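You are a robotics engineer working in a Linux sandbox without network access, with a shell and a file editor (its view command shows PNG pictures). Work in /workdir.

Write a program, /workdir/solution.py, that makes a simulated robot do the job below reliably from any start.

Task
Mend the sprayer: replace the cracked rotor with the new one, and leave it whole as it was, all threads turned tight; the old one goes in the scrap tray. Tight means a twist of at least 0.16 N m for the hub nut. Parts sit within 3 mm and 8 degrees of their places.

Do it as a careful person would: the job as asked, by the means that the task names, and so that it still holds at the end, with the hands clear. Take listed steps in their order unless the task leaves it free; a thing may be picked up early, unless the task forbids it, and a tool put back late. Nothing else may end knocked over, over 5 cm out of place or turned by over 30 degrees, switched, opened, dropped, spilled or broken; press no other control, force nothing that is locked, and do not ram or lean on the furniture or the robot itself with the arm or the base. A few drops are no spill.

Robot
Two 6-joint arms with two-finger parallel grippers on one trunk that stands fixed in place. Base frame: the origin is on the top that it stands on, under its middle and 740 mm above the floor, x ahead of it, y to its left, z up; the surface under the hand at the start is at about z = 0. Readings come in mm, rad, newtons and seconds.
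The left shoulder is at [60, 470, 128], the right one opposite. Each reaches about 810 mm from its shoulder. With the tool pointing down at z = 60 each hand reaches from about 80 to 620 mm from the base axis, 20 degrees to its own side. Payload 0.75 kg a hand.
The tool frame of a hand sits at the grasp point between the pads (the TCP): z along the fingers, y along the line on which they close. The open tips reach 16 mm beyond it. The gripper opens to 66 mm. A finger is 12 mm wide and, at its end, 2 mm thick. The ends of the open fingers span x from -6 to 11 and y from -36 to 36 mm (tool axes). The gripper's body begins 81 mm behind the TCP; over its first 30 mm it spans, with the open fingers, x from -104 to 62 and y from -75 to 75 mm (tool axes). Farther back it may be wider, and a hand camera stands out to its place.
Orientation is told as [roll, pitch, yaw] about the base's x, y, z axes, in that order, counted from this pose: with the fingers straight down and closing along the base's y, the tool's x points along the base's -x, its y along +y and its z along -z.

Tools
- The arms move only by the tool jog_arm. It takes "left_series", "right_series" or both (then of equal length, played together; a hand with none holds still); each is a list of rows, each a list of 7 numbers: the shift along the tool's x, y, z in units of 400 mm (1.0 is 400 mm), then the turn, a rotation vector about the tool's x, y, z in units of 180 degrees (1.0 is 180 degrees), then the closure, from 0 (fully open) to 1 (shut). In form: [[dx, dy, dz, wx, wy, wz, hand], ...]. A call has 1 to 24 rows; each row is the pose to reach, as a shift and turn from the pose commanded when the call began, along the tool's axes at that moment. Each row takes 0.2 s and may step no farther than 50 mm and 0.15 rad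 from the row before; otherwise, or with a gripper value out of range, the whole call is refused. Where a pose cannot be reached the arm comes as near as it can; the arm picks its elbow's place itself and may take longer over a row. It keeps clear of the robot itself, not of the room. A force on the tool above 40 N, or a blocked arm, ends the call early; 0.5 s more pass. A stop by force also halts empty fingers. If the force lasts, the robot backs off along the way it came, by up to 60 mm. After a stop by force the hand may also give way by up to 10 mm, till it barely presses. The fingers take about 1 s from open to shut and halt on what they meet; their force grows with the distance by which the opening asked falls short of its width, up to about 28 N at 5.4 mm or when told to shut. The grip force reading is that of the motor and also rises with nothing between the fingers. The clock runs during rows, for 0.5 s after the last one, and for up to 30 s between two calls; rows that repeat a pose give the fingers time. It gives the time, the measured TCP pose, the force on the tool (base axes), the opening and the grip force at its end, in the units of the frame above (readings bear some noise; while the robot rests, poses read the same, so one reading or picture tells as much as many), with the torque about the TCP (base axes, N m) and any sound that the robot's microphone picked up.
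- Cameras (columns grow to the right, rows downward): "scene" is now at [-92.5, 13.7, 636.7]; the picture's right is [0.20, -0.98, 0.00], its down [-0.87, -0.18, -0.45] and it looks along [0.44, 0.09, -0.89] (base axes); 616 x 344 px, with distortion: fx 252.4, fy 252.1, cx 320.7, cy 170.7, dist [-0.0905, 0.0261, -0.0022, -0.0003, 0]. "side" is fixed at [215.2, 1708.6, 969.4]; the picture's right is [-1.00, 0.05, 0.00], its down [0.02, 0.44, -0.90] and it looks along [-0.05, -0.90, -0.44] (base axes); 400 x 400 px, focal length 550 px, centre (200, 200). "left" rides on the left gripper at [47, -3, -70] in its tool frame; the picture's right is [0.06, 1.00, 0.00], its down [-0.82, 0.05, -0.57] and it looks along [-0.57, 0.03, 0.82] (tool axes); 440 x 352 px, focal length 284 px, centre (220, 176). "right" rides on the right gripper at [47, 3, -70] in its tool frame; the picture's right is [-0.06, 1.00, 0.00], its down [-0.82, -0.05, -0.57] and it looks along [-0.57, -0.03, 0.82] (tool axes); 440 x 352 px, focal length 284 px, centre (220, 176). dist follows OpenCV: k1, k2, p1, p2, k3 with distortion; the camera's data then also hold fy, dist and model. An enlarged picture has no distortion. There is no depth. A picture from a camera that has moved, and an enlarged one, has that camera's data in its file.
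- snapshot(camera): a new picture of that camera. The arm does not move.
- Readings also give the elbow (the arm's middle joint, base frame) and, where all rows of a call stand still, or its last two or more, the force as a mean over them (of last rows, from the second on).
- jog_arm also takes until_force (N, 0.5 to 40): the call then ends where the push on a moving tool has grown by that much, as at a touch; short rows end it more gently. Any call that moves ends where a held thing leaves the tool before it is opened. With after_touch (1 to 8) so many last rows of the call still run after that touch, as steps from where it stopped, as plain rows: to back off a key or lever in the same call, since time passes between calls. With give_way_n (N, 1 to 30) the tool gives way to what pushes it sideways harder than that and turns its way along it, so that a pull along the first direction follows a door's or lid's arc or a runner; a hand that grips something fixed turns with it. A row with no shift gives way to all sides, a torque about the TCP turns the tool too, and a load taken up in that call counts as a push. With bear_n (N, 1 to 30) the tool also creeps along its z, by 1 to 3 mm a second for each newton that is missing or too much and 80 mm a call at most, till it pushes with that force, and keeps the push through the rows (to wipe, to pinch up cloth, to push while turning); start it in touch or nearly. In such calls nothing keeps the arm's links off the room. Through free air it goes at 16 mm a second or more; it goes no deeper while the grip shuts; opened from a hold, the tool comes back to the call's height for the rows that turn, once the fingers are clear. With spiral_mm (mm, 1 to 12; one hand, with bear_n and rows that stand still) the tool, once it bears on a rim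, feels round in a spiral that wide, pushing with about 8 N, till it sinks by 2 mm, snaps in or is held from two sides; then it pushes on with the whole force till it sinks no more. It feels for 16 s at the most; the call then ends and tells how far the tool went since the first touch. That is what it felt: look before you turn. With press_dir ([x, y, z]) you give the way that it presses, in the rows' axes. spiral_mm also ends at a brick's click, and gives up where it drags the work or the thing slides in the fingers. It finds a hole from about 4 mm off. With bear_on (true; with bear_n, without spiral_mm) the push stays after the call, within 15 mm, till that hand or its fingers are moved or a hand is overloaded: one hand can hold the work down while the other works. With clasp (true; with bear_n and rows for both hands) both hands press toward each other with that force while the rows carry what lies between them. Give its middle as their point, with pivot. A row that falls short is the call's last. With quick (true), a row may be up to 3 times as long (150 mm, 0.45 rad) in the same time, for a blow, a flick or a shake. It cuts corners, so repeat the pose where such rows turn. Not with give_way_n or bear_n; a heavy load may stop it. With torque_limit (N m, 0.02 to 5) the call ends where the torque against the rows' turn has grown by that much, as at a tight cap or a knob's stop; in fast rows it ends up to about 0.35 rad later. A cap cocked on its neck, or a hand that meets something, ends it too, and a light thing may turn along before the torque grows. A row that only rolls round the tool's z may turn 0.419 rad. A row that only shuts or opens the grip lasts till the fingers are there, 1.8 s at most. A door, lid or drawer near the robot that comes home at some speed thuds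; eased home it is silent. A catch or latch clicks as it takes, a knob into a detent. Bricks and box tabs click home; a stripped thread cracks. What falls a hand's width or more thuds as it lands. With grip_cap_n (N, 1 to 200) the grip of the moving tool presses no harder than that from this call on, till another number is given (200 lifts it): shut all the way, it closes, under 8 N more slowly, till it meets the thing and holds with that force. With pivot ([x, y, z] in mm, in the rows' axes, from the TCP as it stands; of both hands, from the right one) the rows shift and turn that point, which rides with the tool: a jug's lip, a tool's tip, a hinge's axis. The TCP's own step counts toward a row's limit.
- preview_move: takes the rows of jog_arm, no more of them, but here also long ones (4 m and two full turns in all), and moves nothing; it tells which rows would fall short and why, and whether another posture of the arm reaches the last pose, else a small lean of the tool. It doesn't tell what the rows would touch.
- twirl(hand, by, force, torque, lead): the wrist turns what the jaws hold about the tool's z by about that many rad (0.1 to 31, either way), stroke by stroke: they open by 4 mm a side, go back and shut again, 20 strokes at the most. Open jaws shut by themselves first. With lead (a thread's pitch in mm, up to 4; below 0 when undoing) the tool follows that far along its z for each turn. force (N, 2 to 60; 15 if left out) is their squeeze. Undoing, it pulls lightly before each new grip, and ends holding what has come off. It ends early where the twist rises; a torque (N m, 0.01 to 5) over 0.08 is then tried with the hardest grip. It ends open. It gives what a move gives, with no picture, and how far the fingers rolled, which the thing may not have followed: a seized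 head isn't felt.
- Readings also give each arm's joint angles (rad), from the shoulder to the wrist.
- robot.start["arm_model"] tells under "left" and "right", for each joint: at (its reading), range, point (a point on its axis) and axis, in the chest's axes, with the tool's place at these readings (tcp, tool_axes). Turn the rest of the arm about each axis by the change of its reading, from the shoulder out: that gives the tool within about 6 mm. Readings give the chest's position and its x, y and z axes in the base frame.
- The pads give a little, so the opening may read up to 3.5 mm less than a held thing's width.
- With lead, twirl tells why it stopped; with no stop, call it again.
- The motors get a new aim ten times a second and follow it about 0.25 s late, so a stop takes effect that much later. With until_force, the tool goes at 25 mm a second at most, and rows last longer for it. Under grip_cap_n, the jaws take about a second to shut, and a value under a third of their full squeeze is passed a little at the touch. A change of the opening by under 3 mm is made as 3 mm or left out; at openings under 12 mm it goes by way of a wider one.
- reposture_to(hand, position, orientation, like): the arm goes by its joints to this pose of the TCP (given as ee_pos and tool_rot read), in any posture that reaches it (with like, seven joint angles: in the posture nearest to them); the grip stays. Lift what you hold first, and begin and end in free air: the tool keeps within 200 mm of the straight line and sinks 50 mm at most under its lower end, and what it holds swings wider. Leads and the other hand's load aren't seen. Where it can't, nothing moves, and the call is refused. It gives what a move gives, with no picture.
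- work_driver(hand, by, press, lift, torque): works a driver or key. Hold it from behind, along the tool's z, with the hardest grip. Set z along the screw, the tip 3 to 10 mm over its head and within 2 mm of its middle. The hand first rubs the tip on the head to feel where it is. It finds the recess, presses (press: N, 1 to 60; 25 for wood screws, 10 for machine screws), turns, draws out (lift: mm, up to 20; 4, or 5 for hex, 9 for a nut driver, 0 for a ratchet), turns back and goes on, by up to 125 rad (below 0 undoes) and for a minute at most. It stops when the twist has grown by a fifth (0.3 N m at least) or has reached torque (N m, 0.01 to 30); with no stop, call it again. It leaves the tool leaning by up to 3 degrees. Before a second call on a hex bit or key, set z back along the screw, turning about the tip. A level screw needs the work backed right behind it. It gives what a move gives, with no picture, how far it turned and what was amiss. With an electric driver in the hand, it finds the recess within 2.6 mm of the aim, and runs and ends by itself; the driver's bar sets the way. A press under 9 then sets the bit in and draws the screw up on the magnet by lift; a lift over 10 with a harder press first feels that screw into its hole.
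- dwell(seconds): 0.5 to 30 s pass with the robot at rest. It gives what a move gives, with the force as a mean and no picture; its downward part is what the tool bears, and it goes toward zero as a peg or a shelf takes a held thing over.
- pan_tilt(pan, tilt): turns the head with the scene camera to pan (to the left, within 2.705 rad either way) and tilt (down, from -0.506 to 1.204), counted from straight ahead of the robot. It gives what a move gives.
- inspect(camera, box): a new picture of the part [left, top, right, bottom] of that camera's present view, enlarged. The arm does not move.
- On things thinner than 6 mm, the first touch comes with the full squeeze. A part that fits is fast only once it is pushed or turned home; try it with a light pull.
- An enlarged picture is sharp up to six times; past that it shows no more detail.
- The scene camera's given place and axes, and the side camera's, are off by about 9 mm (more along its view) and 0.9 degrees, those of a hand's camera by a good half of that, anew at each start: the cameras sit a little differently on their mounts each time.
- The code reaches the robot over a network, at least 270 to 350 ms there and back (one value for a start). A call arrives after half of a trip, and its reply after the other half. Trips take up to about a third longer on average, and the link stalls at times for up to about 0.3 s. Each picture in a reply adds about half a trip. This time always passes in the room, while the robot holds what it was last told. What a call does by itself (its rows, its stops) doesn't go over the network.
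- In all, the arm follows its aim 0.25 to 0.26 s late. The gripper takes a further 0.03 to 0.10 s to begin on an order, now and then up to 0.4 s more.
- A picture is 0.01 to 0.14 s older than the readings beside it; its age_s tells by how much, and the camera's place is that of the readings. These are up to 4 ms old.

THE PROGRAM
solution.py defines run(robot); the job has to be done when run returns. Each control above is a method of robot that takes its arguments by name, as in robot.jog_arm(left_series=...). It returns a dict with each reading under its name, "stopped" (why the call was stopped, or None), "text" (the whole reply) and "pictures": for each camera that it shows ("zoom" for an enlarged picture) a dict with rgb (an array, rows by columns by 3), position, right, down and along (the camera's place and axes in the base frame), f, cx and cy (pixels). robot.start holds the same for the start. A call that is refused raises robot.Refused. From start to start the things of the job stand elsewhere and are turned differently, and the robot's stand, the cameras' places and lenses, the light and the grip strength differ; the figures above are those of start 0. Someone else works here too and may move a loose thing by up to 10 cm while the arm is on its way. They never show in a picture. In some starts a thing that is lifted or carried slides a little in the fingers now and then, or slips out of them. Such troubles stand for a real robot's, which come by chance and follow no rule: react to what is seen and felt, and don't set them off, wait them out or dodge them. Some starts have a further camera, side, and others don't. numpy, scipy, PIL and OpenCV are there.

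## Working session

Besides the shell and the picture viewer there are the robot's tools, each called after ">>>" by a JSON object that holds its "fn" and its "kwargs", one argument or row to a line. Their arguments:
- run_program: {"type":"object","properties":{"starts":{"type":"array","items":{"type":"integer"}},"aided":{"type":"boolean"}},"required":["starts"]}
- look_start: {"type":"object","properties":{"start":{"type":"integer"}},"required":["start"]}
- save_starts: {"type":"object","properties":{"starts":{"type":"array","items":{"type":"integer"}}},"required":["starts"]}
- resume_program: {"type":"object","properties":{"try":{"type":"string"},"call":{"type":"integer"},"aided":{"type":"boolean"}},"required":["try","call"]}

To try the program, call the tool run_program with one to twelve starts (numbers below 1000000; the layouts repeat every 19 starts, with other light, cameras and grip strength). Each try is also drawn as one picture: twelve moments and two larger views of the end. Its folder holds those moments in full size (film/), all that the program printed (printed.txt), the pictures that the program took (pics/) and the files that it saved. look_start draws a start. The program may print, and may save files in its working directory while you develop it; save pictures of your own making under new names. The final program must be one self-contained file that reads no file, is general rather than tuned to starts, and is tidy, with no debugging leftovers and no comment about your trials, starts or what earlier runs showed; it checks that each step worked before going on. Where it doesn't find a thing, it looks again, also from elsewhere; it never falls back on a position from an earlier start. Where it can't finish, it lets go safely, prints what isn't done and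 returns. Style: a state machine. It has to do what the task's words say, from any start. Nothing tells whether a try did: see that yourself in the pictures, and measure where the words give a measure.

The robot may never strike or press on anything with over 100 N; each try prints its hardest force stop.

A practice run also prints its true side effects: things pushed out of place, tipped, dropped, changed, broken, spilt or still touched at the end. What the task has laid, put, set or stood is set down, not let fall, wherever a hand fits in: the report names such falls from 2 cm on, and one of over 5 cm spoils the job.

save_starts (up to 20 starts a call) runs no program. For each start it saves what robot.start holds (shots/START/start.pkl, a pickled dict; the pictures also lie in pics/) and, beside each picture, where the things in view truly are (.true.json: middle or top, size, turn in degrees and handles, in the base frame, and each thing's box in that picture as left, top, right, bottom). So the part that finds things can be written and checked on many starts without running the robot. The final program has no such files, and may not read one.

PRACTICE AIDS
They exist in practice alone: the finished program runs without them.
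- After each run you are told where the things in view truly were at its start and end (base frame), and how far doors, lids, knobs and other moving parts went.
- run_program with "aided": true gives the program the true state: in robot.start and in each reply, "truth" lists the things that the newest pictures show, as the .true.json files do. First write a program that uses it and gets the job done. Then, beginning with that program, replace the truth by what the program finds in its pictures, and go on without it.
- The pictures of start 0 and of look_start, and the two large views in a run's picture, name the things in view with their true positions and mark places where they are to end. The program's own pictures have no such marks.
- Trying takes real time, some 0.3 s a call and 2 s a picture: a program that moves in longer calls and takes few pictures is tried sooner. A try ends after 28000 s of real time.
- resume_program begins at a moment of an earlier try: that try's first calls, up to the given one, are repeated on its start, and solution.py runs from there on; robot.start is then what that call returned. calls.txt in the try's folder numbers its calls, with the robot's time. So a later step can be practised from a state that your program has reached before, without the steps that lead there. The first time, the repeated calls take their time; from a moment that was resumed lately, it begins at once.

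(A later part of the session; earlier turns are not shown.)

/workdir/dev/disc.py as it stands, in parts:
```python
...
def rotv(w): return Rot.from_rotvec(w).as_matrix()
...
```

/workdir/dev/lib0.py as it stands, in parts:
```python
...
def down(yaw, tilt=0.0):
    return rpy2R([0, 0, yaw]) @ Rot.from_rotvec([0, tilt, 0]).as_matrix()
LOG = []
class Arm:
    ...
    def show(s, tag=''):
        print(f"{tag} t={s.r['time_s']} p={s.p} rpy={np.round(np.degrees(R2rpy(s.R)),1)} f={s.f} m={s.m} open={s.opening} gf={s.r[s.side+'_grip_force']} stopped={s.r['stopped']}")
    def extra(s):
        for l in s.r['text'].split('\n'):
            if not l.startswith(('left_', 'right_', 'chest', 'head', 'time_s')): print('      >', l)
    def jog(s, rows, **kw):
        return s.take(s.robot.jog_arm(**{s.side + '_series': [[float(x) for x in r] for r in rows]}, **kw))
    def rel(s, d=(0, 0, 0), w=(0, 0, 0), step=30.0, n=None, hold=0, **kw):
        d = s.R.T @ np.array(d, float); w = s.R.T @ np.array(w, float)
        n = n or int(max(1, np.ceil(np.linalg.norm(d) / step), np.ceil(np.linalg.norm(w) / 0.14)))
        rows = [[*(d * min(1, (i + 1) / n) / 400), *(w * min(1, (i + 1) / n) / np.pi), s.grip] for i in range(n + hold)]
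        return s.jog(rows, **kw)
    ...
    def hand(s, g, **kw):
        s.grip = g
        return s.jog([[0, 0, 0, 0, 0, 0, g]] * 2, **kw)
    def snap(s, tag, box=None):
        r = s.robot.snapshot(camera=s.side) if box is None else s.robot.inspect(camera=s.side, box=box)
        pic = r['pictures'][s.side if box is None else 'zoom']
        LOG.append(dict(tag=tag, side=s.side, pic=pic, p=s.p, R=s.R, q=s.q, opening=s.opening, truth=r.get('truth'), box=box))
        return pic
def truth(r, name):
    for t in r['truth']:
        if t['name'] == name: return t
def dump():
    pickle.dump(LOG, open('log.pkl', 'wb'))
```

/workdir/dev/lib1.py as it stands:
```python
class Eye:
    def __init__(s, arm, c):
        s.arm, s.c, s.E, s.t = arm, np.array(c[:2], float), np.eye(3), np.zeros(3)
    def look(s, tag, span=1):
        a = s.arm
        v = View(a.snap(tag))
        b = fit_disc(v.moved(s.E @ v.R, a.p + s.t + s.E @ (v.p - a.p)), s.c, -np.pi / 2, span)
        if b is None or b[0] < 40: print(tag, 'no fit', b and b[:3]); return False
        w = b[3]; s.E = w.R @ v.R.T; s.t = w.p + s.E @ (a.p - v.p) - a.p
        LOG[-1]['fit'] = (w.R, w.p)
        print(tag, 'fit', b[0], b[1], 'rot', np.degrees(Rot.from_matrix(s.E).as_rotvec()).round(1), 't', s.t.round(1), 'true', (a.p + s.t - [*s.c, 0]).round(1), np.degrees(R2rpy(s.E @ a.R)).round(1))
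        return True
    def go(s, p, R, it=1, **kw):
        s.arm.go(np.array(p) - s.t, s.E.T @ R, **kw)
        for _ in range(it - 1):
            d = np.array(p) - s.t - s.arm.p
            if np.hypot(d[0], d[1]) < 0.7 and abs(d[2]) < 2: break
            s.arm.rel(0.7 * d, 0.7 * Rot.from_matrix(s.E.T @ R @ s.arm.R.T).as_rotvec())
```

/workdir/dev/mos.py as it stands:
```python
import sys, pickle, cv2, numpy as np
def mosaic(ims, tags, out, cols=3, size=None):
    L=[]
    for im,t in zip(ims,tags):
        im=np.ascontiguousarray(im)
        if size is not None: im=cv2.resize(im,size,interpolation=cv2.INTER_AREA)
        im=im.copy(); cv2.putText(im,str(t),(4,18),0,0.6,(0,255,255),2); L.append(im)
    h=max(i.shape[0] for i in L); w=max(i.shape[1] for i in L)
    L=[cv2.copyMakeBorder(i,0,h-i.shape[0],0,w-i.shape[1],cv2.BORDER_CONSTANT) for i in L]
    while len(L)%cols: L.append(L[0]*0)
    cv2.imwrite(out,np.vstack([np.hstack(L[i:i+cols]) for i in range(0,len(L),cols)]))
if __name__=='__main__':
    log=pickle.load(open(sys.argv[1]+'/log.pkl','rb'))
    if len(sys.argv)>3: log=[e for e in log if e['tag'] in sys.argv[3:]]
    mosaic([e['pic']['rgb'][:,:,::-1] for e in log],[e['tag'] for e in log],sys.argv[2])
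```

View /workdir/v/a.png

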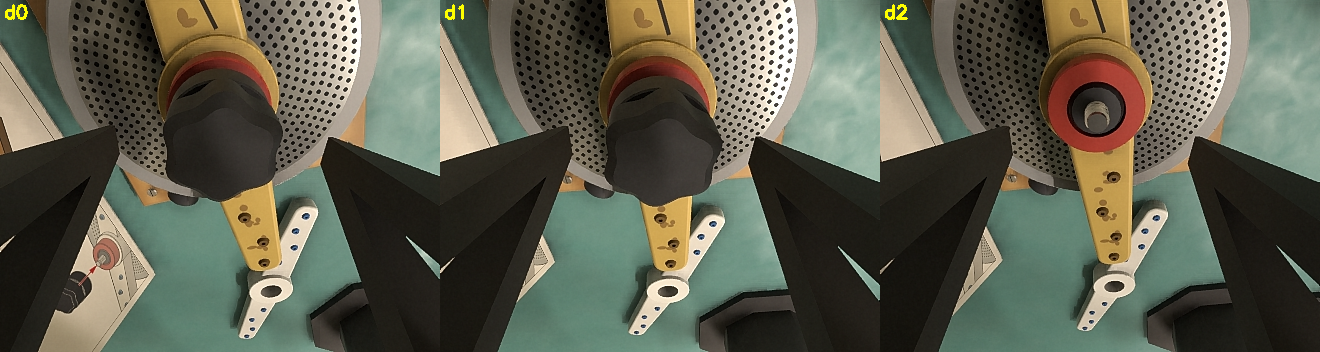

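View /workdir/runs/006_start0/film.png

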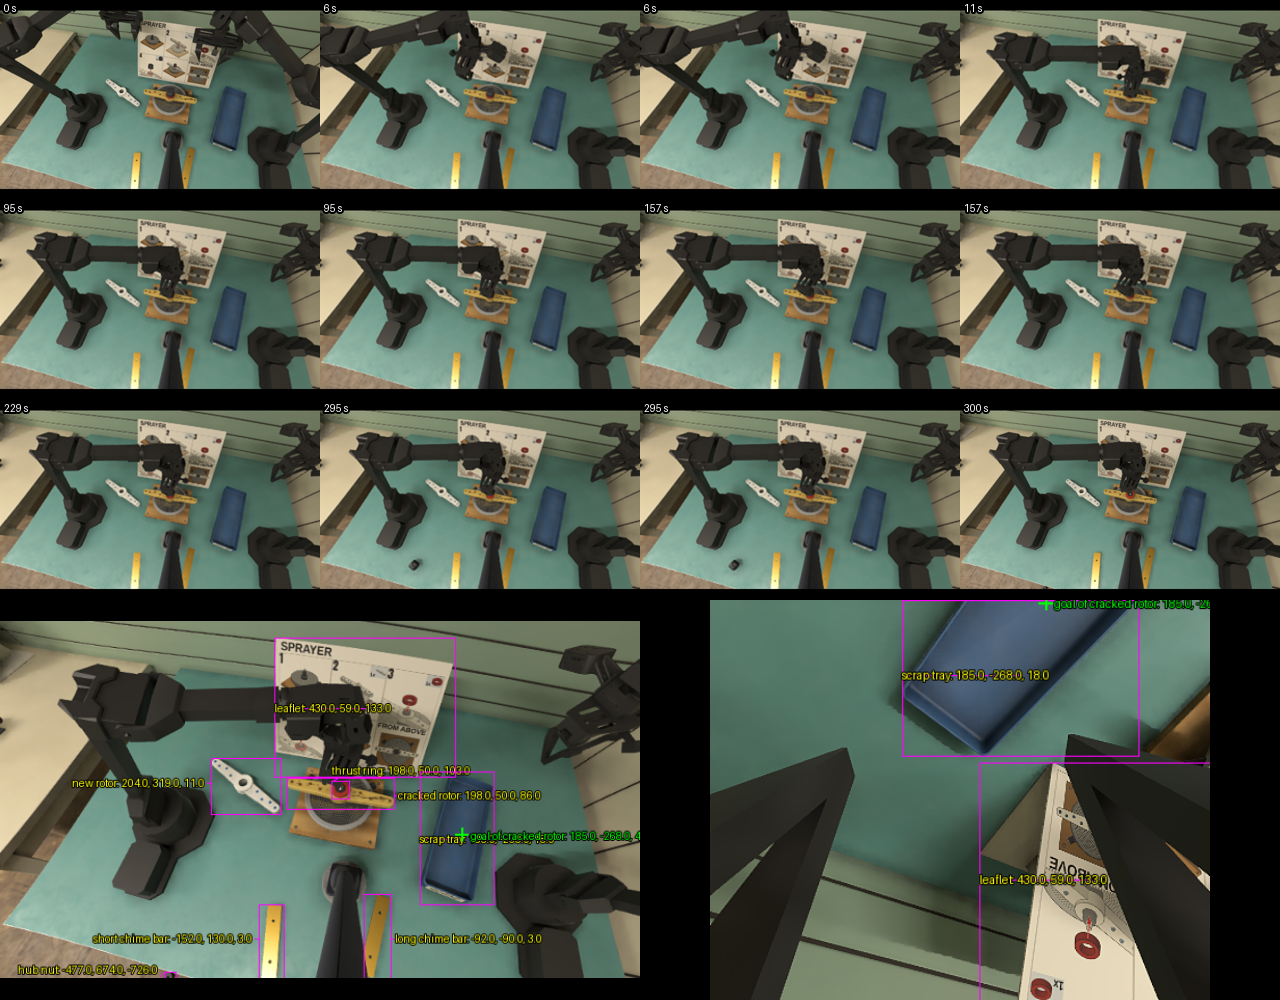

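```bash
cd /workdir; cat > dev/e5.py <<'EOF'
def roll(L, ang, dz=0.0, step=0.4, **kw):
    n = int(np.ceil(abs(ang) / step))
    return L.jog([[0, 0, dz * (i + 1) / n / 400, 0, 0, ang * (i + 1) / n / np.pi, L.grip] for i in range(n)], **kw)
def run(robot):
    L, Rr = Arm(robot, 'left'), Arm(robot, 'right')
    c = np.array([198, 50, 0]); e = Eye(L, c); D = down(-np.pi / 2)
    at = lambda z, dy=0, dx=0: np.array([c[0] + dx, c[1] + dy, z])
    e.E = rotv(np.radians([-0.6, -0.5, -2.6])); e.t = np.array([-2.8, -4.7, -5.0])
    e.go(at(134), D, 3)
    roll(L, np.radians(120)); L.show('back'); print(L.q[6]); e.look('s')
    for i in range(9):
        L.hand(1.0); L.show('grip')
        roll(L, -np.radians(300), -1.25); L.show('turn'); L.extra()
        z = L.p[2]
        L.rel((0, 0, 14), n=2, until_force=8); L.show('pull'); L.extra()
        e.look('p%d' % i); print(truth(LOG[-1], 'hub nut'))
        if L.p[2] - z > 6: break
        L.rel((0, 0, -6)); L.show('relax')
        L.hand(0.2); L.show('open')
        roll(L, np.radians(300)); L.show('back')
    L.rel((0, 0, 25)); e.look('up'); print(truth(LOG[-1], 'hub nut'))
    dump()
EOF
cat dev/lib0.py dev/disc.py dev/lib1.py dev/e5.py > solution.py
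```

```text
(no output)
```

>>> {"fn": "resume_program", "kwargs": {
  "try": "runs/005_start0",
  "call": 11,
  "aided": true
}}

```text
start 0: the program ran to its end; ended at 96 s after 46 calls; force stops 0; side effects: wash nut is still touched; picture: runs/007_start0/film.png
truly, at the start (base frame, mm): new rotor middle [204.0, 319.0, 11.0], turned 64.0 degrees; thrust ring middle [198.0, 50.0, 103.0], turned -90.0 degrees; hub nut middle [198.0, 50.0, 123.0], turned -90.0 degrees; cracked rotor middle [198.0, 50.0, 86.0], turned -90.0 degrees; wash scrap tray top [185.0, -268.0, 4.0], turned -11.0 degrees; leaflet middle [430.0, 59.0, 133.0], turned -90.0 degrees; scrap tray middle [185.0, -268.0, 18.0], turned -11.0 degrees
truly, at the end (base frame, mm): new rotor middle [204.0, 319.0, 11.0], turned 64.0 degrees; thrust ring middle [198.0, 49.0, 103.0], turned -153.0 degrees; hub nut middle [198.0, 50.0, 129.0], turned -45.0 degrees; cracked rotor middle [198.0, 51.0, 86.0], turned -90.0 degrees; wash scrap tray top [185.0, -268.0, 4.0], turned -11.0 degrees; leaflet middle [430.0, 59.0, 133.0], turned -90.0 degrees; scrap tray middle [185.0, -268.0, 18.0], turned -11.0 degrees; long chime bar middle [-92.0, -90.0, 3.0], turned -95.0 degrees; short chime bar middle [-152.0, 130.0, 3.0], turned -79.0 degrees
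 -0.04  0.  ] open=52.8 gf=0.0 stopped=None
grip t=75.0 p=[199.3  56.  124.6] rpy=[  0.8  -0.3 152.5] f=[-0.1 -2.4  1.9] m=[ 0.01 -0.01  0.01] open=35.7 gf=27.6 stopped=None
turn t=78.7 p=[199.9  56.2 125.1] rpy=[ 0.6  0.4 91.6] f=[ 0.8 -0.4  4.4] m=[ 0.06 -0.32 -0.05] open=35.7 gf=27.6 stopped=None
      > left joints allow a turn about the tool's z of: [5.76, -0.175]
pull t=80.1 p=[199.9  56.2 125.3] rpy=[ 0.7  0.2 91.8] f=[-0.9 -1.3 -0.9] m=[ 0.12 -0.02 -0.02] open=35.7 gf=27.7 stopped=stopped in row 2 (left hand): the force on the tool changed by as much as was asked; the commanded pose now lies on the row's line, as far along as the tool got
      > left joints allow a turn about the tool's z of: [5.76, -0.175]
      > stopped in row 2 (left hand): the force on the tool changed by as much as was asked; the commanded pose now lies on the row's line, as far along as the tool got
p4 fit 216 217 rot [-1.1 -0.5 -2.6] t [-1.1 -5.5 -5.5] true [  0.8   0.7 119.8] [ 0.2  1.3 89.2]
{'name': 'hub nut', 'centre': [198.0, 50.0, 129.0], 'size': [39.0, 39.0, 28.0], 'yaw': -46.0, 'tilt': 0, 'foot_top_z': [115.0, 143.0]}
relax t=81.7 p=[199.9  56.3 125.2] rpy=[ 0.7  0.3 91.8] f=[ 0.6 -0.4  9.8] m=[ 0.22 -0.04 -0.06] open=35.7 gf=27.6 stopped=None
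open t=83.1 p=[201.5  56.4 123.6] rpy=[ 0.7  0.5 92.3] f=[-1.   1.8  0.2] m=[-0.09 -0.04  0.  ] open=52.8 gf=0.1 stopped=None
back t=86.7 p=[201.   57.4 122.7] rpy=[  0.6  -0.5 152.6] f=[ 0.1 -1.4  0.4] m=[ 0.04 -0.06 -0.01] open=52.8 gf=0.0 stopped=None
grip t=88.7 p=[200.   56.7 122.3] rpy=[  0.7  -0.6 152.4] f=[-1.3  0.7  0.5] m=[-0.13 -0.08 -0.01] open=40.9 gf=27.9 stopped=None
turn t=92.2 p=[200.3  56.6 122. ] rpy=[ 0.8  0.2 92. ] f=[-1.1  2.1  0.4] m=[-0.11  0.02  0.02] open=40.9 gf=27.5 stopped=None
      > left joints allow a turn about the tool's z of: [5.76, -0.175]
pull t=93.6 p=[200.1  56.6 128.8] rpy=[ 0.9 -0.3 92.3] f=[ 1.  -1.6 -7.8] m=[-0.19 -0.18 -0.03] open=40.9 gf=28.0 stopped=None
      > left joints allow a turn about the tool's z of: [5.76, -0.175]
p5 fit 211 214 rot [-1.1 -0.5 -2.6] t [-1.2 -5.1 -5.3] true [  0.9   1.5 123.5] [ 0.5  0.9 89.7]
{'name': 'hub nut', 'centre': [198.0, 50.0, 129.0], 'size': [39.0, 39.0, 28.0], 'yaw': -46.0, 'tilt': 0, 'foot_top_z': [115.0, 143.0]}
up fit 220 224 rot [-1.2 -0.4 -2.6] t [-1.2 -4.9 -5.2] true [  0.5   3.4 129. ] [ 0.9 -1.2 90. ]
{'name': 'hub nut', 'centre': [198.0, 50.0, 129.0], 'size': [39.0, 39.0, 28.0], 'yaw': -45.0, 'tilt': 0, 'foot_top_z': [115.0, 143.0]}
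```

```bash
cd /workdir; d=$(ls -d runs/* | tail -1); sed 's/stopped=None//; s/  */ /g' $d/printed.txt | cut -c1-170 | head -60
```

```text
back t=19.4 p=[200.4 56.2 135.2] rpy=[ -0.2 -1.4 153. ] f=[-0.3 -1.2 -1.6] m=[-0.09 -0.03 0.01] open=66.1 gf=0.1 
-2.379
s fit 153 156 rot [-1. -0.7 -2.5] t [-1.1 -4.2 -5.1] true [ 1.3 2. 130.1] [ 0.3 -0.4 150.4]
grip t=21.6 p=[199.8 55.4 134.6] rpy=[ 0. -1.1 152.5] f=[ 1.9 -7.8 -1.7] m=[-0.04 -0.09 -0.03] open=37.4 gf=28.0 
turn t=25.2 p=[199.9 55.4 135.8] rpy=[ 1. -0.5 91.6] f=[ 1.7 -5.8 -4.2] m=[-0.05 -0.29 -0.03] open=37.4 gf=28.1 
 > left joints allow a turn about the tool's z of: [5.76, -0.175]
pull t=26.6 p=[199.9 55.9 136.6] rpy=[ 1.1 -0.3 91.9] f=[ 1.3 -2.2 6.6] m=[ 0.25 0.12 -0.05] open=37.4 gf=27.1 stopped=stopped in row 2 (left hand): the force on the tool
 > left joints allow a turn about the tool's z of: [5.76, -0.175]
 > stopped in row 2 (left hand): the force on the tool changed by as much as was asked; the commanded pose now lies on the row's line, as far along as the tool got
p0 fit 226 230 rot [-1.1 -0.5 -2.6] t [-1.4 -5.3 -5.1] true [ 0.5 0.6 131.5] [ 0.6 0.7 89.3]
{'name': 'hub nut', 'centre': [198.0, 50.0, 124.0], 'size': [39.0, 39.0, 28.0], 'yaw': -149.0, 'tilt': 0, 'foot_top_z': [110.0, 138.0]}
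relax t=28.3 p=[199.9 56. 136.5] rpy=[ 0.9 0.1 91.9] f=[-0.2 2.3 11.5] m=[ 0.25 0.15 -0.06] open=37.4 gf=28.1 
open t=29.7 p=[200.4 55.1 134.8] rpy=[ 0.8 0.5 92.1] f=[ 0. -1.3 2.2] m=[ 0.12 0.01 -0.02] open=52.5 gf=0.0 
back t=33.3 p=[201.4 56.8 132.4] rpy=[ 0.5 -0.5 152.8] f=[ 0.2 -0.6 1. ] m=[ 0.11 0. -0.03] open=52.5 gf=0.1 
grip t=34.9 p=[199.8 55.6 131.8] rpy=[ 0.8 -0.4 152.4] f=[ 0.3 -1.6 -0.8] m=[-0.13 -0.12 -0.03] open=37.4 gf=27.9 
turn t=38.6 p=[199.9 55.6 132.2] rpy=[ 0.6 0.4 92. ] f=[-0.4 0.6 1.8] m=[-0.18 -0.33 -0.02] open=37.4 gf=27.3 
 > left joints allow a turn about the tool's z of: [5.76, -0.175]
pull t=39.9 p=[199.9 55.6 132.3] rpy=[ 0.7 0.2 92.1] f=[ 0.3 -3.3 0.7] m=[ 0.15 -0.05 0.01] open=37.4 gf=27.6 stopped=stopped in row 2 (left hand): the force on the tool 
 > left joints allow a turn about the tool's z of: [5.76, -0.175]
 > stopped in row 2 (left hand): the force on the tool changed by as much as was asked; the commanded pose now lies on the row's line, as far along as the tool got
p1 fit 219 221 rot [-1. -0.5 -2.6] t [-1.1 -5.3 -5.2] true [ 0.8 0.3 127.1] [ 0.2 1.2 89.5]
{'name': 'hub nut', 'centre': [198.0, 50.0, 125.0], 'size': [39.0, 39.0, 28.0], 'yaw': 147.0, 'tilt': 0, 'foot_top_z': [111.0, 139.0]}
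relax t=41.5 p=[199.9 55.7 132.2] rpy=[ 0.6 0.8 92.2] f=[ 0.5 -3.7 9.9] m=[ 0.18 0.17 -0.03] open=37.4 gf=27.6 
open t=42.9 p=[199.6 56.5 131.6] rpy=[ 0.7 0.7 92.4] f=[-0.1 0.2 0.5] m=[-0.13 -0.04 -0.02] open=52.5 gf=0.0 
back t=46.5 p=[201. 57.7 129.9] rpy=[ 0.7 -0.3 152.9] f=[-0.8 0.9 -0.1] m=[-0.06 -0.03 -0.01] open=52.5 gf=0.0 
grip t=48.1 p=[198.3 56.4 129.4] rpy=[ 0.8 -0.5 152.1] f=[-1.4 1.3 -0.2] m=[-0.15 -0.08 0.03] open=36.5 gf=28.3 
turn t=51.7 p=[199.9 56.4 129.8] rpy=[ 0.5 0.2 91.4] f=[-1.7 2. 1.5] m=[-0.11 -0.52 -0.01] open=36.0 gf=27.6 
 > left joints allow a turn about the tool's z of: [5.76, -0.175]
pull t=53.1 p=[199.9 56.3 129.8] rpy=[ 0.7 -0.1 91.6] f=[-0.1 -1.2 1.6] m=[ 0.07 -0.09 -0.03] open=36.0 gf=28.1 stopped=stopped in row 2 (left hand): the force on the too
 > left joints allow a turn about the tool's z of: [5.76, -0.175]
 > stopped in row 2 (left hand): the force on the tool changed by as much as was asked; the commanded pose now lies on the row's line, as far along as the tool got
p2 fit 221 223 rot [-1. -0.5 -2.6] t [-1.1 -5.3 -5.2] true [ 0.8 1. 124.6] [ 0.2 0.9 89. ]
{'name': 'hub nut', 'centre': [198.0, 50.0, 127.0], 'size': [39.0, 39.0, 28.0], 'yaw': 77.0, 'tilt': 0, 'foot_top_z': [113.0, 141.0]}
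relax t=54.7 p=[199.9 56.4 129.8] rpy=[ 0.6 0.1 92. ] f=[ 0.3 -1.1 11. ] m=[ 0.29 0.05 -0.07] open=36.0 gf=28.0 
open t=56.1 p=[200.3 56.3 127.5] rpy=[ 0.5 0.5 92.2] f=[ 1.2 -1.8 1.6] m=[ 0.09 0.01 -0.05] open=53.1 gf=0.0 
back t=59.8 p=[200.5 57.8 125.7] rpy=[ 0.6 -0.5 152.9] f=[ 0.7 -3. 1.7] m=[ 0.08 0.07 -0.01] open=53.1 gf=0.2 
grip t=61.4 p=[198.6 56.1 125.6] rpy=[ 0.8 -0.4 152.3] f=[-0.3 -1.7 -0.2] m=[-0.17 -0.05 0.03] open=35.7 gf=27.9 
turn t=65.1 p=[199.9 56.7 127. ] rpy=[ 0.6 0.2 91.7] f=[-0.6 0.2 1.4] m=[-0.05 -0.31 -0.03] open=35.7 gf=28.1 
 > left joints allow a turn about the tool's z of: [5.76, -0.175]
pull t=66.6 p=[199.9 56.7 127.1] rpy=[ 0.7 -0.1 92.1] f=[ 0.9 -0.9 -0.1] m=[ 0.05 -0.11 0.04] open=35.7 gf=27.8 stopped=stopped in row 2 (left hand): the force on the too
 > left joints allow a turn about the tool's z of: [5.76, -0.175]
 > stopped in row 2 (left hand): the force on the tool changed by as much as was asked; the commanded pose now lies on the row's line, as far along as the tool got
p3 fit 217 218 rot [-1.1 -0.5 -2.6] t [-1.1 -5.4 -5.2] true [ 0.8 1.3 121.9] [ 0.2 1. 89.5]
{'name': 'hub nut', 'centre': [198.0, 50.0, 128.0], 'size': [39.0, 39.0, 28.0], 'yaw': 15.0, 'tilt': 0, 'foot_top_z': [114.0, 142.0]}
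relax t=68.2 p=[199.9 56.8 127. ] rpy=[ 0.6 0.2 92.1] f=[0.9 0.9 9.9] m=[ 0.29 0.1 -0.09] open=35.7 gf=27.8 
open t=69.7 p=[200.1 56.4 125.7] rpy=[ 0.6 0.4 92.4] f=[-0.1 -0.9 1.8] m=[0.13 0.06 0. ] open=52.8 gf=0.0 
back t=73.4 p=[199.9 57. 124.4] rpy=[ 0.5 -0.4 152.7] f=[-1.2 2.6 -1.3] m=[-0.13 -0.04 0. ] open=52.8 gf=0.0 
grip t=75.0 p=[199.3 56. 124.6] rpy=[ 0.8 -0.3 152.5] f=[-0.1 -2.4 1.9] m=[ 0.01 -0.01 0.01] open=35.7 gf=27.6 
turn t=78.7 p=[199.9 56.2 125.1] rpy=[ 0.6 0.4 91.6] f=[ 0.8 -0.4 4.4] m=[ 0.06 -0.32 -0.05] open=35.7 gf=27.6 
 > left joints allow a turn about the tool's z of: [5.76, -0.175]
pull t=80.1 p=[199.9 56.2 125.3] rpy=[ 0.7 0.2 91.8] f=[-0.9 -1.3 -0.9] m=[ 0.12 -0.02 -0.02] open=35.7 gf=27.7 stopped=stopped in row 2 (left hand): the force on the too
 > left joints allow a turn about the tool's z of: [5.76, -0.175]
 > stopped in row 2 (left hand): the force on the tool changed by as much as was asked; the commanded pose now lies on the row's line, as far along as the tool got
p4 fit 216 217 rot [-1.1 -0.5 -2.6] t [-1.1 -5.5 -5.5] true [ 0.8 0.7 119.8] [ 0.2 1.3 89.2]
{'name': 'hub nut', 'centre': [198.0, 50.0, 129.0], 'size': [39.0, 39.0, 28.0], 'yaw': -46.0, 'tilt': 0, 'foot_top_z': [115.0, 143.0]}
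relax t=81.7 p=[199.9 56.3 125.2] rpy=[ 0.7 0.3 91.8] f=[ 0.6 -0.4 9.8] m=[ 0.22 -0.04 -0.06] open=35.7 gf=27.6 
open t=83.1 p=[201.5 56.4 123.6] rpy=[ 0.7 0.5 92.3] f=[-1. 1.8 0.2] m=[-0.09 -0.04 0. ] open=52.8 gf=0.1 
back t=86.7 p=[201. 57.4 122.7] rpy=[ 0.6 -0.5 152.6] f=[ 0.1 -1.4 0.4] m=[ 0.04 -0.06 -0.01] open=52.8 gf=0.0 
grip t=88.7 p=[200. 56.7 122.3] rpy=[ 0.7 -0.6 152.4] f=[-1.3 0.7 0.5] m=[-0.13 -0.08 -0.01] open=40.9 gf=27.9 
turn t=92.2 p=[200.3 56.6 122. ] rpy=[ 0.8 0.2 92. ] f=[-1.1 2.1 0.4] m=[-0.11 0.02 0.02] open=40.9 gf=27.5 
```

```bash
cd /workdir; cat >> dev/lib1.py <<'EOF'
def roll(L, ang, dz=0.0, step=0.4, hold=0, **kw):
    n = int(np.ceil(abs(ang) / step))
    return L.jog([[0, 0, dz * min(i + 1, n) / n / 400, 0, 0, ang * min(i + 1, n) / n / np.pi, L.grip] for i in range(n + hold)], **kw)
def tr(name):
    t = truth(LOG[-1], name)
    return t and (t['centre'], t['yaw'], t['tilt'])
EOF
sed -i "s/if not l.startswith(('left_', 'right_', 'chest', 'head', 'time_s'))/if not l.startswith(('left_', 'right_', 'chest', 'head', 'time_s', 'left joints', 'right joints', 'stopped'))/" dev/lib0.py
cat > dev/e6.py <<'EOF'
def run(robot):
    L, Rr = Arm(robot, 'left'), Arm(robot, 'right')
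    c = np.array([198, 50, 0]); e = Eye(L, c); D = down(-np.pi / 2)
    at = lambda z, dy=0, dx=0: np.array([c[0] + dx, c[1] + dy, z])
    e.E = rotv(np.radians([-1.0, -0.5, -2.6])); e.t = np.array([-1.3, -4.7, -5.0])
    e.go(at(134), D, 3)
    roll(L, np.radians(120))
    for i in range(11):
        e.go(at(132 + 1.25 * i), down(np.radians(150)), 2)
        L.hand(1.0); L.show('grip'); z = L.p[2]
        roll(L, -np.radians(300), hold=4, bear_n=3, press_dir=[0, 0, -1]); L.show('turn'); L.extra()
        e.look('p%d' % i); print(tr('hub nut'))
        if L.p[2] - z > 6: break
        L.hand(0.2); L.show('open')
        roll(L, np.radians(300))
    L.rel((0, 0, 25)); e.look('up'); print(tr('hub nut'))
    L.snap('upz', [140, 60, 300, 220])
    dump()
EOF
cat dev/lib0.py dev/disc.py dev/lib1.py dev/e6.py > solution.py
```

```text
(no output)
```

>>> {"fn": "resume_program", "kwargs": {
  "try": "runs/005_start0",
  "call": 11,
  "aided": true
}}

```text
start 0: the program ran to its end; ended at 125 s after 60 calls; force stops 0; side effects: wash nut is still touched; picture: runs/008_start0/film.png
truly, at the start (base frame, mm): new rotor middle [204.0, 319.0, 11.0], turned 64.0 degrees; thrust ring middle [198.0, 50.0, 103.0], turned -90.0 degrees; hub nut middle [198.0, 50.0, 123.0], turned -90.0 degrees; cracked rotor middle [198.0, 50.0, 86.0], turned -90.0 degrees; wash scrap tray top [185.0, -268.0, 4.0], turned -11.0 degrees; leaflet middle [430.0, 59.0, 133.0], turned -90.0 degrees; scrap tray middle [185.0, -268.0, 18.0], turned -11.0 degrees
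truly, at the end (base frame, mm): new rotor middle [204.0, 319.0, 11.0], turned 64.0 degrees; thrust ring middle [198.0, 50.0, 103.0], turned -90.0 degrees; hub nut middle [199.0, 52.0, 182.0], turned 136.0 degrees; cracked rotor middle [198.0, 50.0, 86.0], turned -90.0 degrees; wash scrap tray top [185.0, -268.0, 4.0], turned -11.0 degrees; leaflet middle [430.0, 59.0, 133.0], turned -90.0 degrees; scrap tray middle [185.0, -268.0, 18.0], turned -11.0 degrees; long chime bar middle [-92.0, -90.0, 3.0], turned -95.0 degrees; short chime bar middle [-152.0, 130.0, 3.0], turned -79.0 degrees
] m=[ 0.15 -0.01  0.02] open=37.7 gf=28.1 stopped=None
turn t=68.3 p=[199.9  54.9 143.9] rpy=[ 0.3 -0.9 91.9] f=[ 1.3 -4.  -7. ] m=[-0.1   0.01 -0.07] open=37.7 gf=28.1 stopped=None
p3 fit 232 236 rot [-1.  -0.5 -2.6] t [-1.2 -5.2 -5.2] true [  0.7  -0.3 138.7] [-0.1  0.1 89.3]
([198.0, 50.0, 128.0], 23.0, 0)
open t=70.2 p=[199.3  55.9 144.3] rpy=[ 0.5 -1.2 92.2] f=[ 0.2 -0.3 -1.6] m=[-0.07 -0.07 -0.01] open=52.5 gf=0.1 stopped=None
grip t=77.6 p=[200.6  55.1 144.2] rpy=[ -0.3  -0.5 152.7] f=[ 2.  -3.9  5.7] m=[0.32 0.01 0.  ] open=37.4 gf=27.3 stopped=None
turn t=82.0 p=[199.8  54.3 145.5] rpy=[ 0.5 -0.7 91.9] f=[ 0.7 -2.3 -0.8] m=[ 0.07 -0.03 -0.04] open=37.4 gf=28.2 stopped=None
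p4 fit 238 241 rot [-1.  -0.5 -2.6] t [-1.5 -5.3 -5. ] true [  0.3  -1.  140.5] [ 0.1  0.4 89.3]
([198.0, 50.0, 129.0], -39.0, 0)
open t=84.0 p=[199.8  54.1 145.2] rpy=[ 0.4 -0.6 92.2] f=[ 1.5 -4.   1.9] m=[ 0.11  0.01 -0.06] open=52.2 gf=0.1 stopped=None
grip t=90.2 p=[199.9  55.4 145.2] rpy=[ -0.5  -0.8 152.1] f=[ 1.7 -3.  -0.3] m=[-0.03 -0.01 -0.04] open=37.4 gf=27.5 stopped=None
turn t=94.6 p=[199.8  55.3 146.4] rpy=[ 0.5 -0.9 91.6] f=[  2.2  -4.5 -11.7] m=[-0.12  0.02 -0.07] open=37.1 gf=27.9 stopped=None
p5 fit 239 242 rot [-1.1 -0.5 -2.6] t [-1.2 -5.1 -5.2] true [  0.6   0.2 141.2] [ 0.1  0.2 89. ]
([198.0, 50.0, 130.0], -100.0, 0)
open t=96.6 p=[199.1  56.8 147.5] rpy=[ 0.7 -1.4 92. ] f=[-0.2  1.1 -2.5] m=[-0.12 -0.09  0.  ] open=53.1 gf=0.1 stopped=None
grip t=104.0 p=[200.   55.3 146.2] rpy=[ -0.6  -0.6 152.6] f=[ 1.5 -1.   2.1] m=[ 0.06 -0.05  0.02] open=37.4 gf=28.1 stopped=None
turn t=108.4 p=[199.8  55.2 147.6] rpy=[ 0.5 -1.  91.7] f=[ 1.3 -2.3 -8.7] m=[-0.15 -0.09 -0.09] open=37.4 gf=27.3 stopped=None
p6 fit 239 243 rot [-1.1 -0.5 -2.6] t [-1.3 -5.2 -5. ] true [  0.5   0.  142.6] [ 0.1  0.  89.1]
([198.0, 50.0, 132.0], -162.0, 0)
open t=110.4 p=[199.6  55.7 147.7] rpy=[ 0.6 -1.2 92.1] f=[ 0.3 -1.2 -0.7] m=[ 0.01 -0.03 -0.02] open=52.5 gf=0.0 stopped=None
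grip t=117.7 p=[201.4  54.5 147.8] rpy=[ -0.4  -0.6 152.5] f=[-1.3  2.1  0.2] m=[-0.15 -0.09  0.02] open=37.7 gf=27.9 stopped=None
turn t=122.1 p=[200.9  54.9 171.8] rpy=[ 0.6 -1.6 91.9] f=[-0.1  0.5 -2.6] m=[-0.15 -0.02  0.05] open=37.7 gf=28.0 stopped=None
p7 fit 263 267 rot [-1.1 -0.5 -2.6] t [-1.2 -4.9 -4.9] true [  1.7   0.  166.9] [ 0.2 -0.5 89.4]
([199.0, 52.0, 156.0], 136.0, 1)
up fit 281 284 rot [-1.2 -0.5 -2.5] t [-1.1 -4.6 -4.5] true [  1.9  -0.4 192.8] [ 0.2 -0.6 89.5]
([199.0, 52.0, 182.0], 136.0, 1)
```

```bash
cd /workdir; d=$(ls -d runs/* | tail -1); sed 's/stopped=None//; s/  */ /g' $d/printed.txt | cut -c1-170 | head -22; tail -3 $d/calls.txt
```

```text
grip t=23.0 p=[198.9 55.5 136.7] rpy=[ -0.8 -1.1 152.4] f=[-0.3 2. 0.2] m=[ 0.05 -0.1 0.01] open=37.4 gf=27.7 
turn t=27.4 p=[199.8 56.1 138.5] rpy=[ 0.7 -1.6 91.7] f=[ 0.7 -0.5 -6.8] m=[-0.1 0.13 -0.06] open=37.4 gf=27.9 
p0 fit 223 227 rot [-1.1 -0.5 -2.6] t [-1.3 -5.1 -5.2] true [ 0.5 1. 133.3] [ 0.2 -0.5 89.1]
([198.0, 50.0, 124.0], -150.0, 0)
open t=29.5 p=[199.1 55.6 139.4] rpy=[ 0.6 -1.6 92.1] f=[ 0.1 -0.7 -2.1] m=[-0.13 -0.01 -0.02] open=52.5 gf=0.1 
grip t=36.7 p=[200.7 54.8 138.4] rpy=[ -0.4 -0.6 152.6] f=[ 2.1 -5.6 1.4] m=[0.18 0.19 0.03] open=37.4 gf=27.9 
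turn t=41.1 p=[199.9 54.4 139.5] rpy=[ 0.4 -0.6 91.9] f=[ 1.2 -3.3 -0.2] m=[-0.03 0.02 -0.09] open=37.4 gf=27.6 
p1 fit 229 232 rot [-1. -0.5 -2.6] t [-1.3 -5.3 -5.3] true [ 0.6 -0.9 134.2] [-0.1 0.5 89.3]
([198.0, 50.0, 125.0], 148.0, 0)
open t=43.1 p=[200.3 54.9 139.7] rpy=[ 0.3 -0.7 92.3] f=[ 1.2 -1.1 -0.9] m=[-0.13 0.01 -0.02] open=52.2 gf=0.0 
grip t=50.2 p=[198.6 56. 140.6] rpy=[ -0.6 -0.9 152.4] f=[ 0.9 -2.6 0.4] m=[-0.01 -0.05 -0.02] open=37.1 gf=28.1 
turn t=54.6 p=[199.9 56.8 142.1] rpy=[ 0.7 -1.4 92.1] f=[ 0.6 -1.6 -12.2] m=[-0.17 -0.13 -0.04] open=37.1 gf=28.6 
p2 fit 231 235 rot [-1.1 -0.5 -2.6] t [-1.1 -5. -5.3] true [ 0.8 1.8 136.8] [ 0.2 -0.3 89.5]
([198.0, 50.0, 127.0], 85.0, 0)
open t=56.6 p=[199.6 56.9 143.3] rpy=[ 0.8 -1.5 92.5] f=[ 0.1 -0.2 -1.5] m=[-0.05 -0.05 -0.03] open=53.1 gf=0.1 
grip t=63.9 p=[200.2 55.1 142.5] rpy=[ -0.6 -0.6 152.6] f=[ 1.1 -3.2 4.1] m=[ 0.15 -0.01 0.02] open=37.7 gf=28.1 
turn t=68.3 p=[199.9 54.9 143.9] rpy=[ 0.3 -0.9 91.9] f=[ 1.3 -4. -7. ] m=[-0.1 0.01 -0.07] open=37.7 gf=28.1 
p3 fit 232 236 rot [-1. -0.5 -2.6] t [-1.2 -5.2 -5.2] true [ 0.7 -0.3 138.7] [-0.1 0.1 89.3]
([198.0, 50.0, 128.0], 23.0, 0)
open t=70.2 p=[199.3 55.9 144.3] rpy=[ 0.5 -1.2 92.2] f=[ 0.2 -0.3 -1.6] m=[-0.07 -0.07 -0.01] open=52.5 gf=0.1 
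grip t=77.6 p=[200.6 55.1 144.2] rpy=[ -0.3 -0.5 152.7] f=[ 2. -3.9 5.7] m=[0.32 0.01 0. ] open=37.4 gf=27.3 
turn t=82.0 p=[199.8 54.3 145.5] rpy=[ 0.5 -0.7 91.9] f=[ 0.7 -2.3 -0.8] m=[ 0.07 -0.03 -0.04] open=37.4 gf=28.2 
69 123.8 s jog_arm
70 124.1 s snapshot
71 124.7 s inspect
```

```bash
cd /workdir; cat >> dev/lib1.py <<'EOF'
def bear(L, n=8, f=3, **kw):
    return L.jog([[0, 0, 0, 0, 0, 0, L.grip]] * n, bear_n=f, **kw)
EOF
cat > dev/e7.py <<'EOF'
def run(robot):
    L, Rr = Arm(robot, 'left'), Arm(robot, 'right')
    c = np.array([198, 50, 0]); e = Eye(L, c); D = down(-np.pi / 2)
    at = lambda z, dy=0, dx=0: np.array([c[0] + dx, c[1] + dy, z])
    e.E = rotv(np.radians([-1.0, -0.5, -2.6])); e.t = np.array([-1.3, -4.7, -5.0])
    L.grip = 1.0
    roll(L, np.pi); e.look('nut_held')
    e.go([70, 200, 180], D); e.go([70, 200, 40], D, 2); L.show('low'); L.snap('nut_low'); print(tr('hub nut'))
    bear(L); L.show('down'); L.extra(); L.hand(0.0); L.show('open'); L.extra(); L.snap('nut_down'); print(tr('hub nut'))
    L.rel((0, 0, 40)); L.snap('nut_t1'); L.rel((0, 30, 80)); L.snap('nut_t2')
    e.go([70, 200, 180], D); e.go(at(160, 40), D); e.look('ring1'); L.snap('ring1z', [160, 80, 280, 200])
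    e.go(at(140), D); e.look('ring2'); e.go(at(116), D, 4); e.look('ring3'); L.show('pre')
    L.hand(1.0); L.show('grip'); L.rel((0, 0, 45), step=10); L.show('up'); e.look('ring_held'); print(tr('thrust ring'))
    e.go([70, 270, 170], D); e.go([70, 270, 32], D, 2); L.show('low'); L.snap('ring_low'); print(tr('thrust ring'))
    bear(L); L.show('down'); L.extra(); L.hand(0.0); L.show('open'); L.extra(); L.snap('ring_down'); print(tr('thrust ring'))
    L.rel((0, 0, 40)); L.snap('ring_t1'); L.rel((0, 30, 80)); L.snap('ring_t2')
    e.go([70, 270, 170], D); e.go(at(150, 40), D); e.look('rot1'); L.snap('rot1z', [160, 80, 280, 200])
    e.go(at(130), D); e.look('rot2'); e.go(at(94), D, 4); e.look('rot3'); L.show('pre')
    L.hand(1.0); L.show('grip'); L.rel((0, 0, 70), step=10); L.show('up'); e.look('rot_held'); print(tr('cracked rotor'))
    dump()
EOF
cat dev/lib0.py dev/disc.py dev/lib1.py dev/e7.py > solution.py
```

```text
(no output)
```

>>> {"fn": "resume_program", "kwargs": {
  "try": "runs/008_start0",
  "call": 69,
  "aided": true
}}

```text
start 0: the program ran to its end; ended at 186 s after 52 calls; force stops 0; side effects: wash arm worn is still touched; picture: runs/009_start0/film.png
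truly, at the start (base frame, mm): new rotor middle [204.0, 319.0, 11.0], turned 64.0 degrees; thrust ring middle [198.0, 50.0, 103.0], turned -90.0 degrees; hub nut middle [198.0, 50.0, 123.0], turned -90.0 degrees; cracked rotor middle [198.0, 50.0, 86.0], turned -90.0 degrees; wash scrap tray top [185.0, -268.0, 4.0], turned -11.0 degrees; leaflet middle [430.0, 59.0, 133.0], turned -90.0 degrees; scrap tray middle [185.0, -268.0, 18.0], turned -11.0 degrees
truly, at the end (base frame, mm): new rotor middle [204.0, 319.0, 11.0], turned 64.0 degrees; thrust ring middle [69.0, 269.0, 6.0], turned -90.0 degrees; hub nut middle [67.0, 191.0, 14.0], turned -43.0 degrees; cracked rotor middle [197.0, 53.0, 147.0], turned -90.0 degrees; wash scrap tray top [185.0, -268.0, 4.0], turned -11.0 degrees; leaflet middle [430.0, 59.0, 133.0], turned -90.0 degrees; scrap tray middle [185.0, -268.0, 18.0], turned -11.0 degrees; long chime bar middle [-92.0, -90.0, 3.0], turned -95.0 degrees; short chime bar middle [-152.0, 130.0, 3.0], turned -79.0 degrees
0.01] open=37.7 gf=28.1 stopped=None
([69.0, 194.0, 30.0], -43.0, 1)
down t=134.9 p=[ 72.6 202.4  37.5] rpy=[ -0.4   0.1 -87.1] f=[-0.2 -0.4  1.3] m=[ 0.1  -0.01  0.01] open=37.7 gf=28.3 stopped=None
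open t=136.5 p=[ 72.5 202.7  36.8] rpy=[ -0.4   0.2 -87.1] f=[-1.  -0.1  1.6] m=[ 0.05 -0.01  0.03] open=65.5 gf=0.0 stopped=None
([67.0, 191.0, 14.0], -43.0, 0)
ring1 fit 408 413 rot [-0.6 -0.6 -2.6] t [-2.5 -3.9 -4.7] true [ -4.5  37.8 157.2] [ -0.1   0.  -90.2]
ring2 fit 328 330 rot [-0.5 -0.5 -2.6] t [-2.2 -4.2 -5. ] true [  4.8   2.1 141.5] [ -0.2   0.1 -89.9]
ring3 fit 270 274 rot [-0.6 -0.5 -2.6] t [-2.4 -4.6 -5.5] true [-8.000e-01 -1.000e-01  1.112e+02] [ -0.    0.5 -90. ]
pre t=150.6 p=[199.6  54.5 116.7] rpy=[ -0.5   1.1 -87.3] f=[ 1.8 -4.6 -0.8] m=[-0.09  0.03 -0.03] open=65.5 gf=0.1 stopped=None
grip t=153.3 p=[200.1  54.8 117.2] rpy=[ -0.4   0.9 -87.3] f=[ 1.7 -6.5  0.3] m=[ 0.11  0.09 -0.03] open=40.9 gf=28.3 stopped=None
up t=155.1 p=[198.9  58.1 157.5] rpy=[ -0.6   1.5 -87.3] f=[ 1.2 -0.4 -2.3] m=[-0.11  0.02  0.  ] open=40.9 gf=28.6 stopped=None
ring_held fit 248 250 rot [-0.6 -0.5 -2.6] t [-2.6 -3.9 -5. ] true [ -1.7   4.2 152.5] [ -0.1   0.9 -89.9]
([197.0, 54.0, 143.0], -90.0, 0)
low t=161.2 p=[ 71.8 273.8  36.8] rpy=[ -0.4   0.4 -87.1] f=[ 0.2 -0.7  1.4] m=[ 0.12 -0.04 -0.03] open=40.9 gf=27.8 stopped=None
([68.0, 268.0, 23.0], -90.0, 1)
down t=164.1 p=[ 72.2 274.1  30.9] rpy=[ -0.4   0.4 -87.1] f=[-1.1 -0.2  2.5] m=[ 0.13 -0.03 -0.02] open=40.9 gf=28.2 stopped=None
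open t=165.7 p=[ 72.1 274.3  30.7] rpy=[ -0.8   0.4 -87.2] f=[ 0.  -0.4  1.4] m=[ 0.04 -0.03 -0.02] open=65.8 gf=0.0 stopped=None
([69.0, 269.0, 6.0], -90.0, 0)
rot1 fit 400 402 rot [-0.6 -0.5 -2.6] t [-2.2 -3.8 -4.9] true [  0.5  39.8 153.5] [  0.    0.  -89.9]
rot2 fit 311 315 rot [-0.6 -0.5 -2.6] t [-2.6 -4.1 -5.5] true [  0.9   1.7 129.3] [ -0.1   0.5 -90.1]
rot3 fit 214 218 rot [-0.6 -0.5 -2.7] t [-2.6 -4.6 -5.8] true [-0.6 -0.9 91. ] [ -0.    0.1 -89.9]
pre t=180.4 p=[200.   53.7  96.8] rpy=[ -0.5   0.7 -87.2] f=[ 0.7 -1.5  0. ] m=[-0.07 -0.05  0.  ] open=65.8 gf=0.2 stopped=None
grip t=182.9 p=[199.9  54.   96.9] rpy=[ -0.5   0.8 -87.2] f=[ 0.5 -1.1  0.7] m=[-0.15 -0.07 -0.01] open=51.0 gf=28.3 stopped=None
up t=185.1 p=[198.6  56.7 155.8] rpy=[ -1.    2.3 -87.3] f=[ 0.  -0.7 -3.1] m=[-0.11 -0.05 -0.01] open=51.0 gf=28.1 stopped=None
rot_held fit 195 196 rot [-0.7 -0.5 -2.6] t [-2.6 -4.  -5. ] true [ -2.    2.7 150.8] [ -0.5   1.5 -89.9]
([197.0, 54.0, 146.0], -90.0, 2)
```

```bash
cd /workdir; d=$(ls -d runs/* | tail -1); sed 's/stopped=None//; s/  */ /g' $d/printed.txt | cut -c1-170 | head -8; tail -1 $d/calls.txt; python3 dev/mos.py $d v/a.png nut_held nut_down nut_t1 nut_t2 ring1z ring3 ring_held ring_down ring_t1 rot1z rot3 rot_held
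```

```text
nut_held fit 284 284 rot [-0.6 -0.5 -2.5] t [-2.4 -3.9 -4.3] true [ 0.9 -0.3 194.5] [ 0. 0.7 -90. ]
low t=132.0 p=[ 72.8 202.9 46.3] rpy=[ -0.4 0.1 -87.3] f=[ 0.7 -0.2 1.6] m=[ 0.1 -0.02 0.01] open=37.7 gf=28.1 
([69.0, 194.0, 30.0], -43.0, 1)
down t=134.9 p=[ 72.6 202.4 37.5] rpy=[ -0.4 0.1 -87.1] f=[-0.2 -0.4 1.3] m=[ 0.1 -0.01 0.01] open=37.7 gf=28.3 
open t=136.5 p=[ 72.5 202.7 36.8] rpy=[ -0.4 0.2 -87.1] f=[-1. -0.1 1.6] m=[ 0.05 -0.01 0.03] open=65.5 gf=0.0 
([67.0, 191.0, 14.0], -43.0, 0)
ring1 fit 408 413 rot [-0.6 -0.6 -2.6] t [-2.5 -3.9 -4.7] true [ -4.5 37.8 157.2] [ -0.1 0. -90.2]
ring2 fit 328 330 rot [-0.5 -0.5 -2.6] t [-2.2 -4.2 -5. ] true [ 4.8 2.1 141.5] [ -0.2 0.1 -89.9]
121 185.4 s snapshot
```

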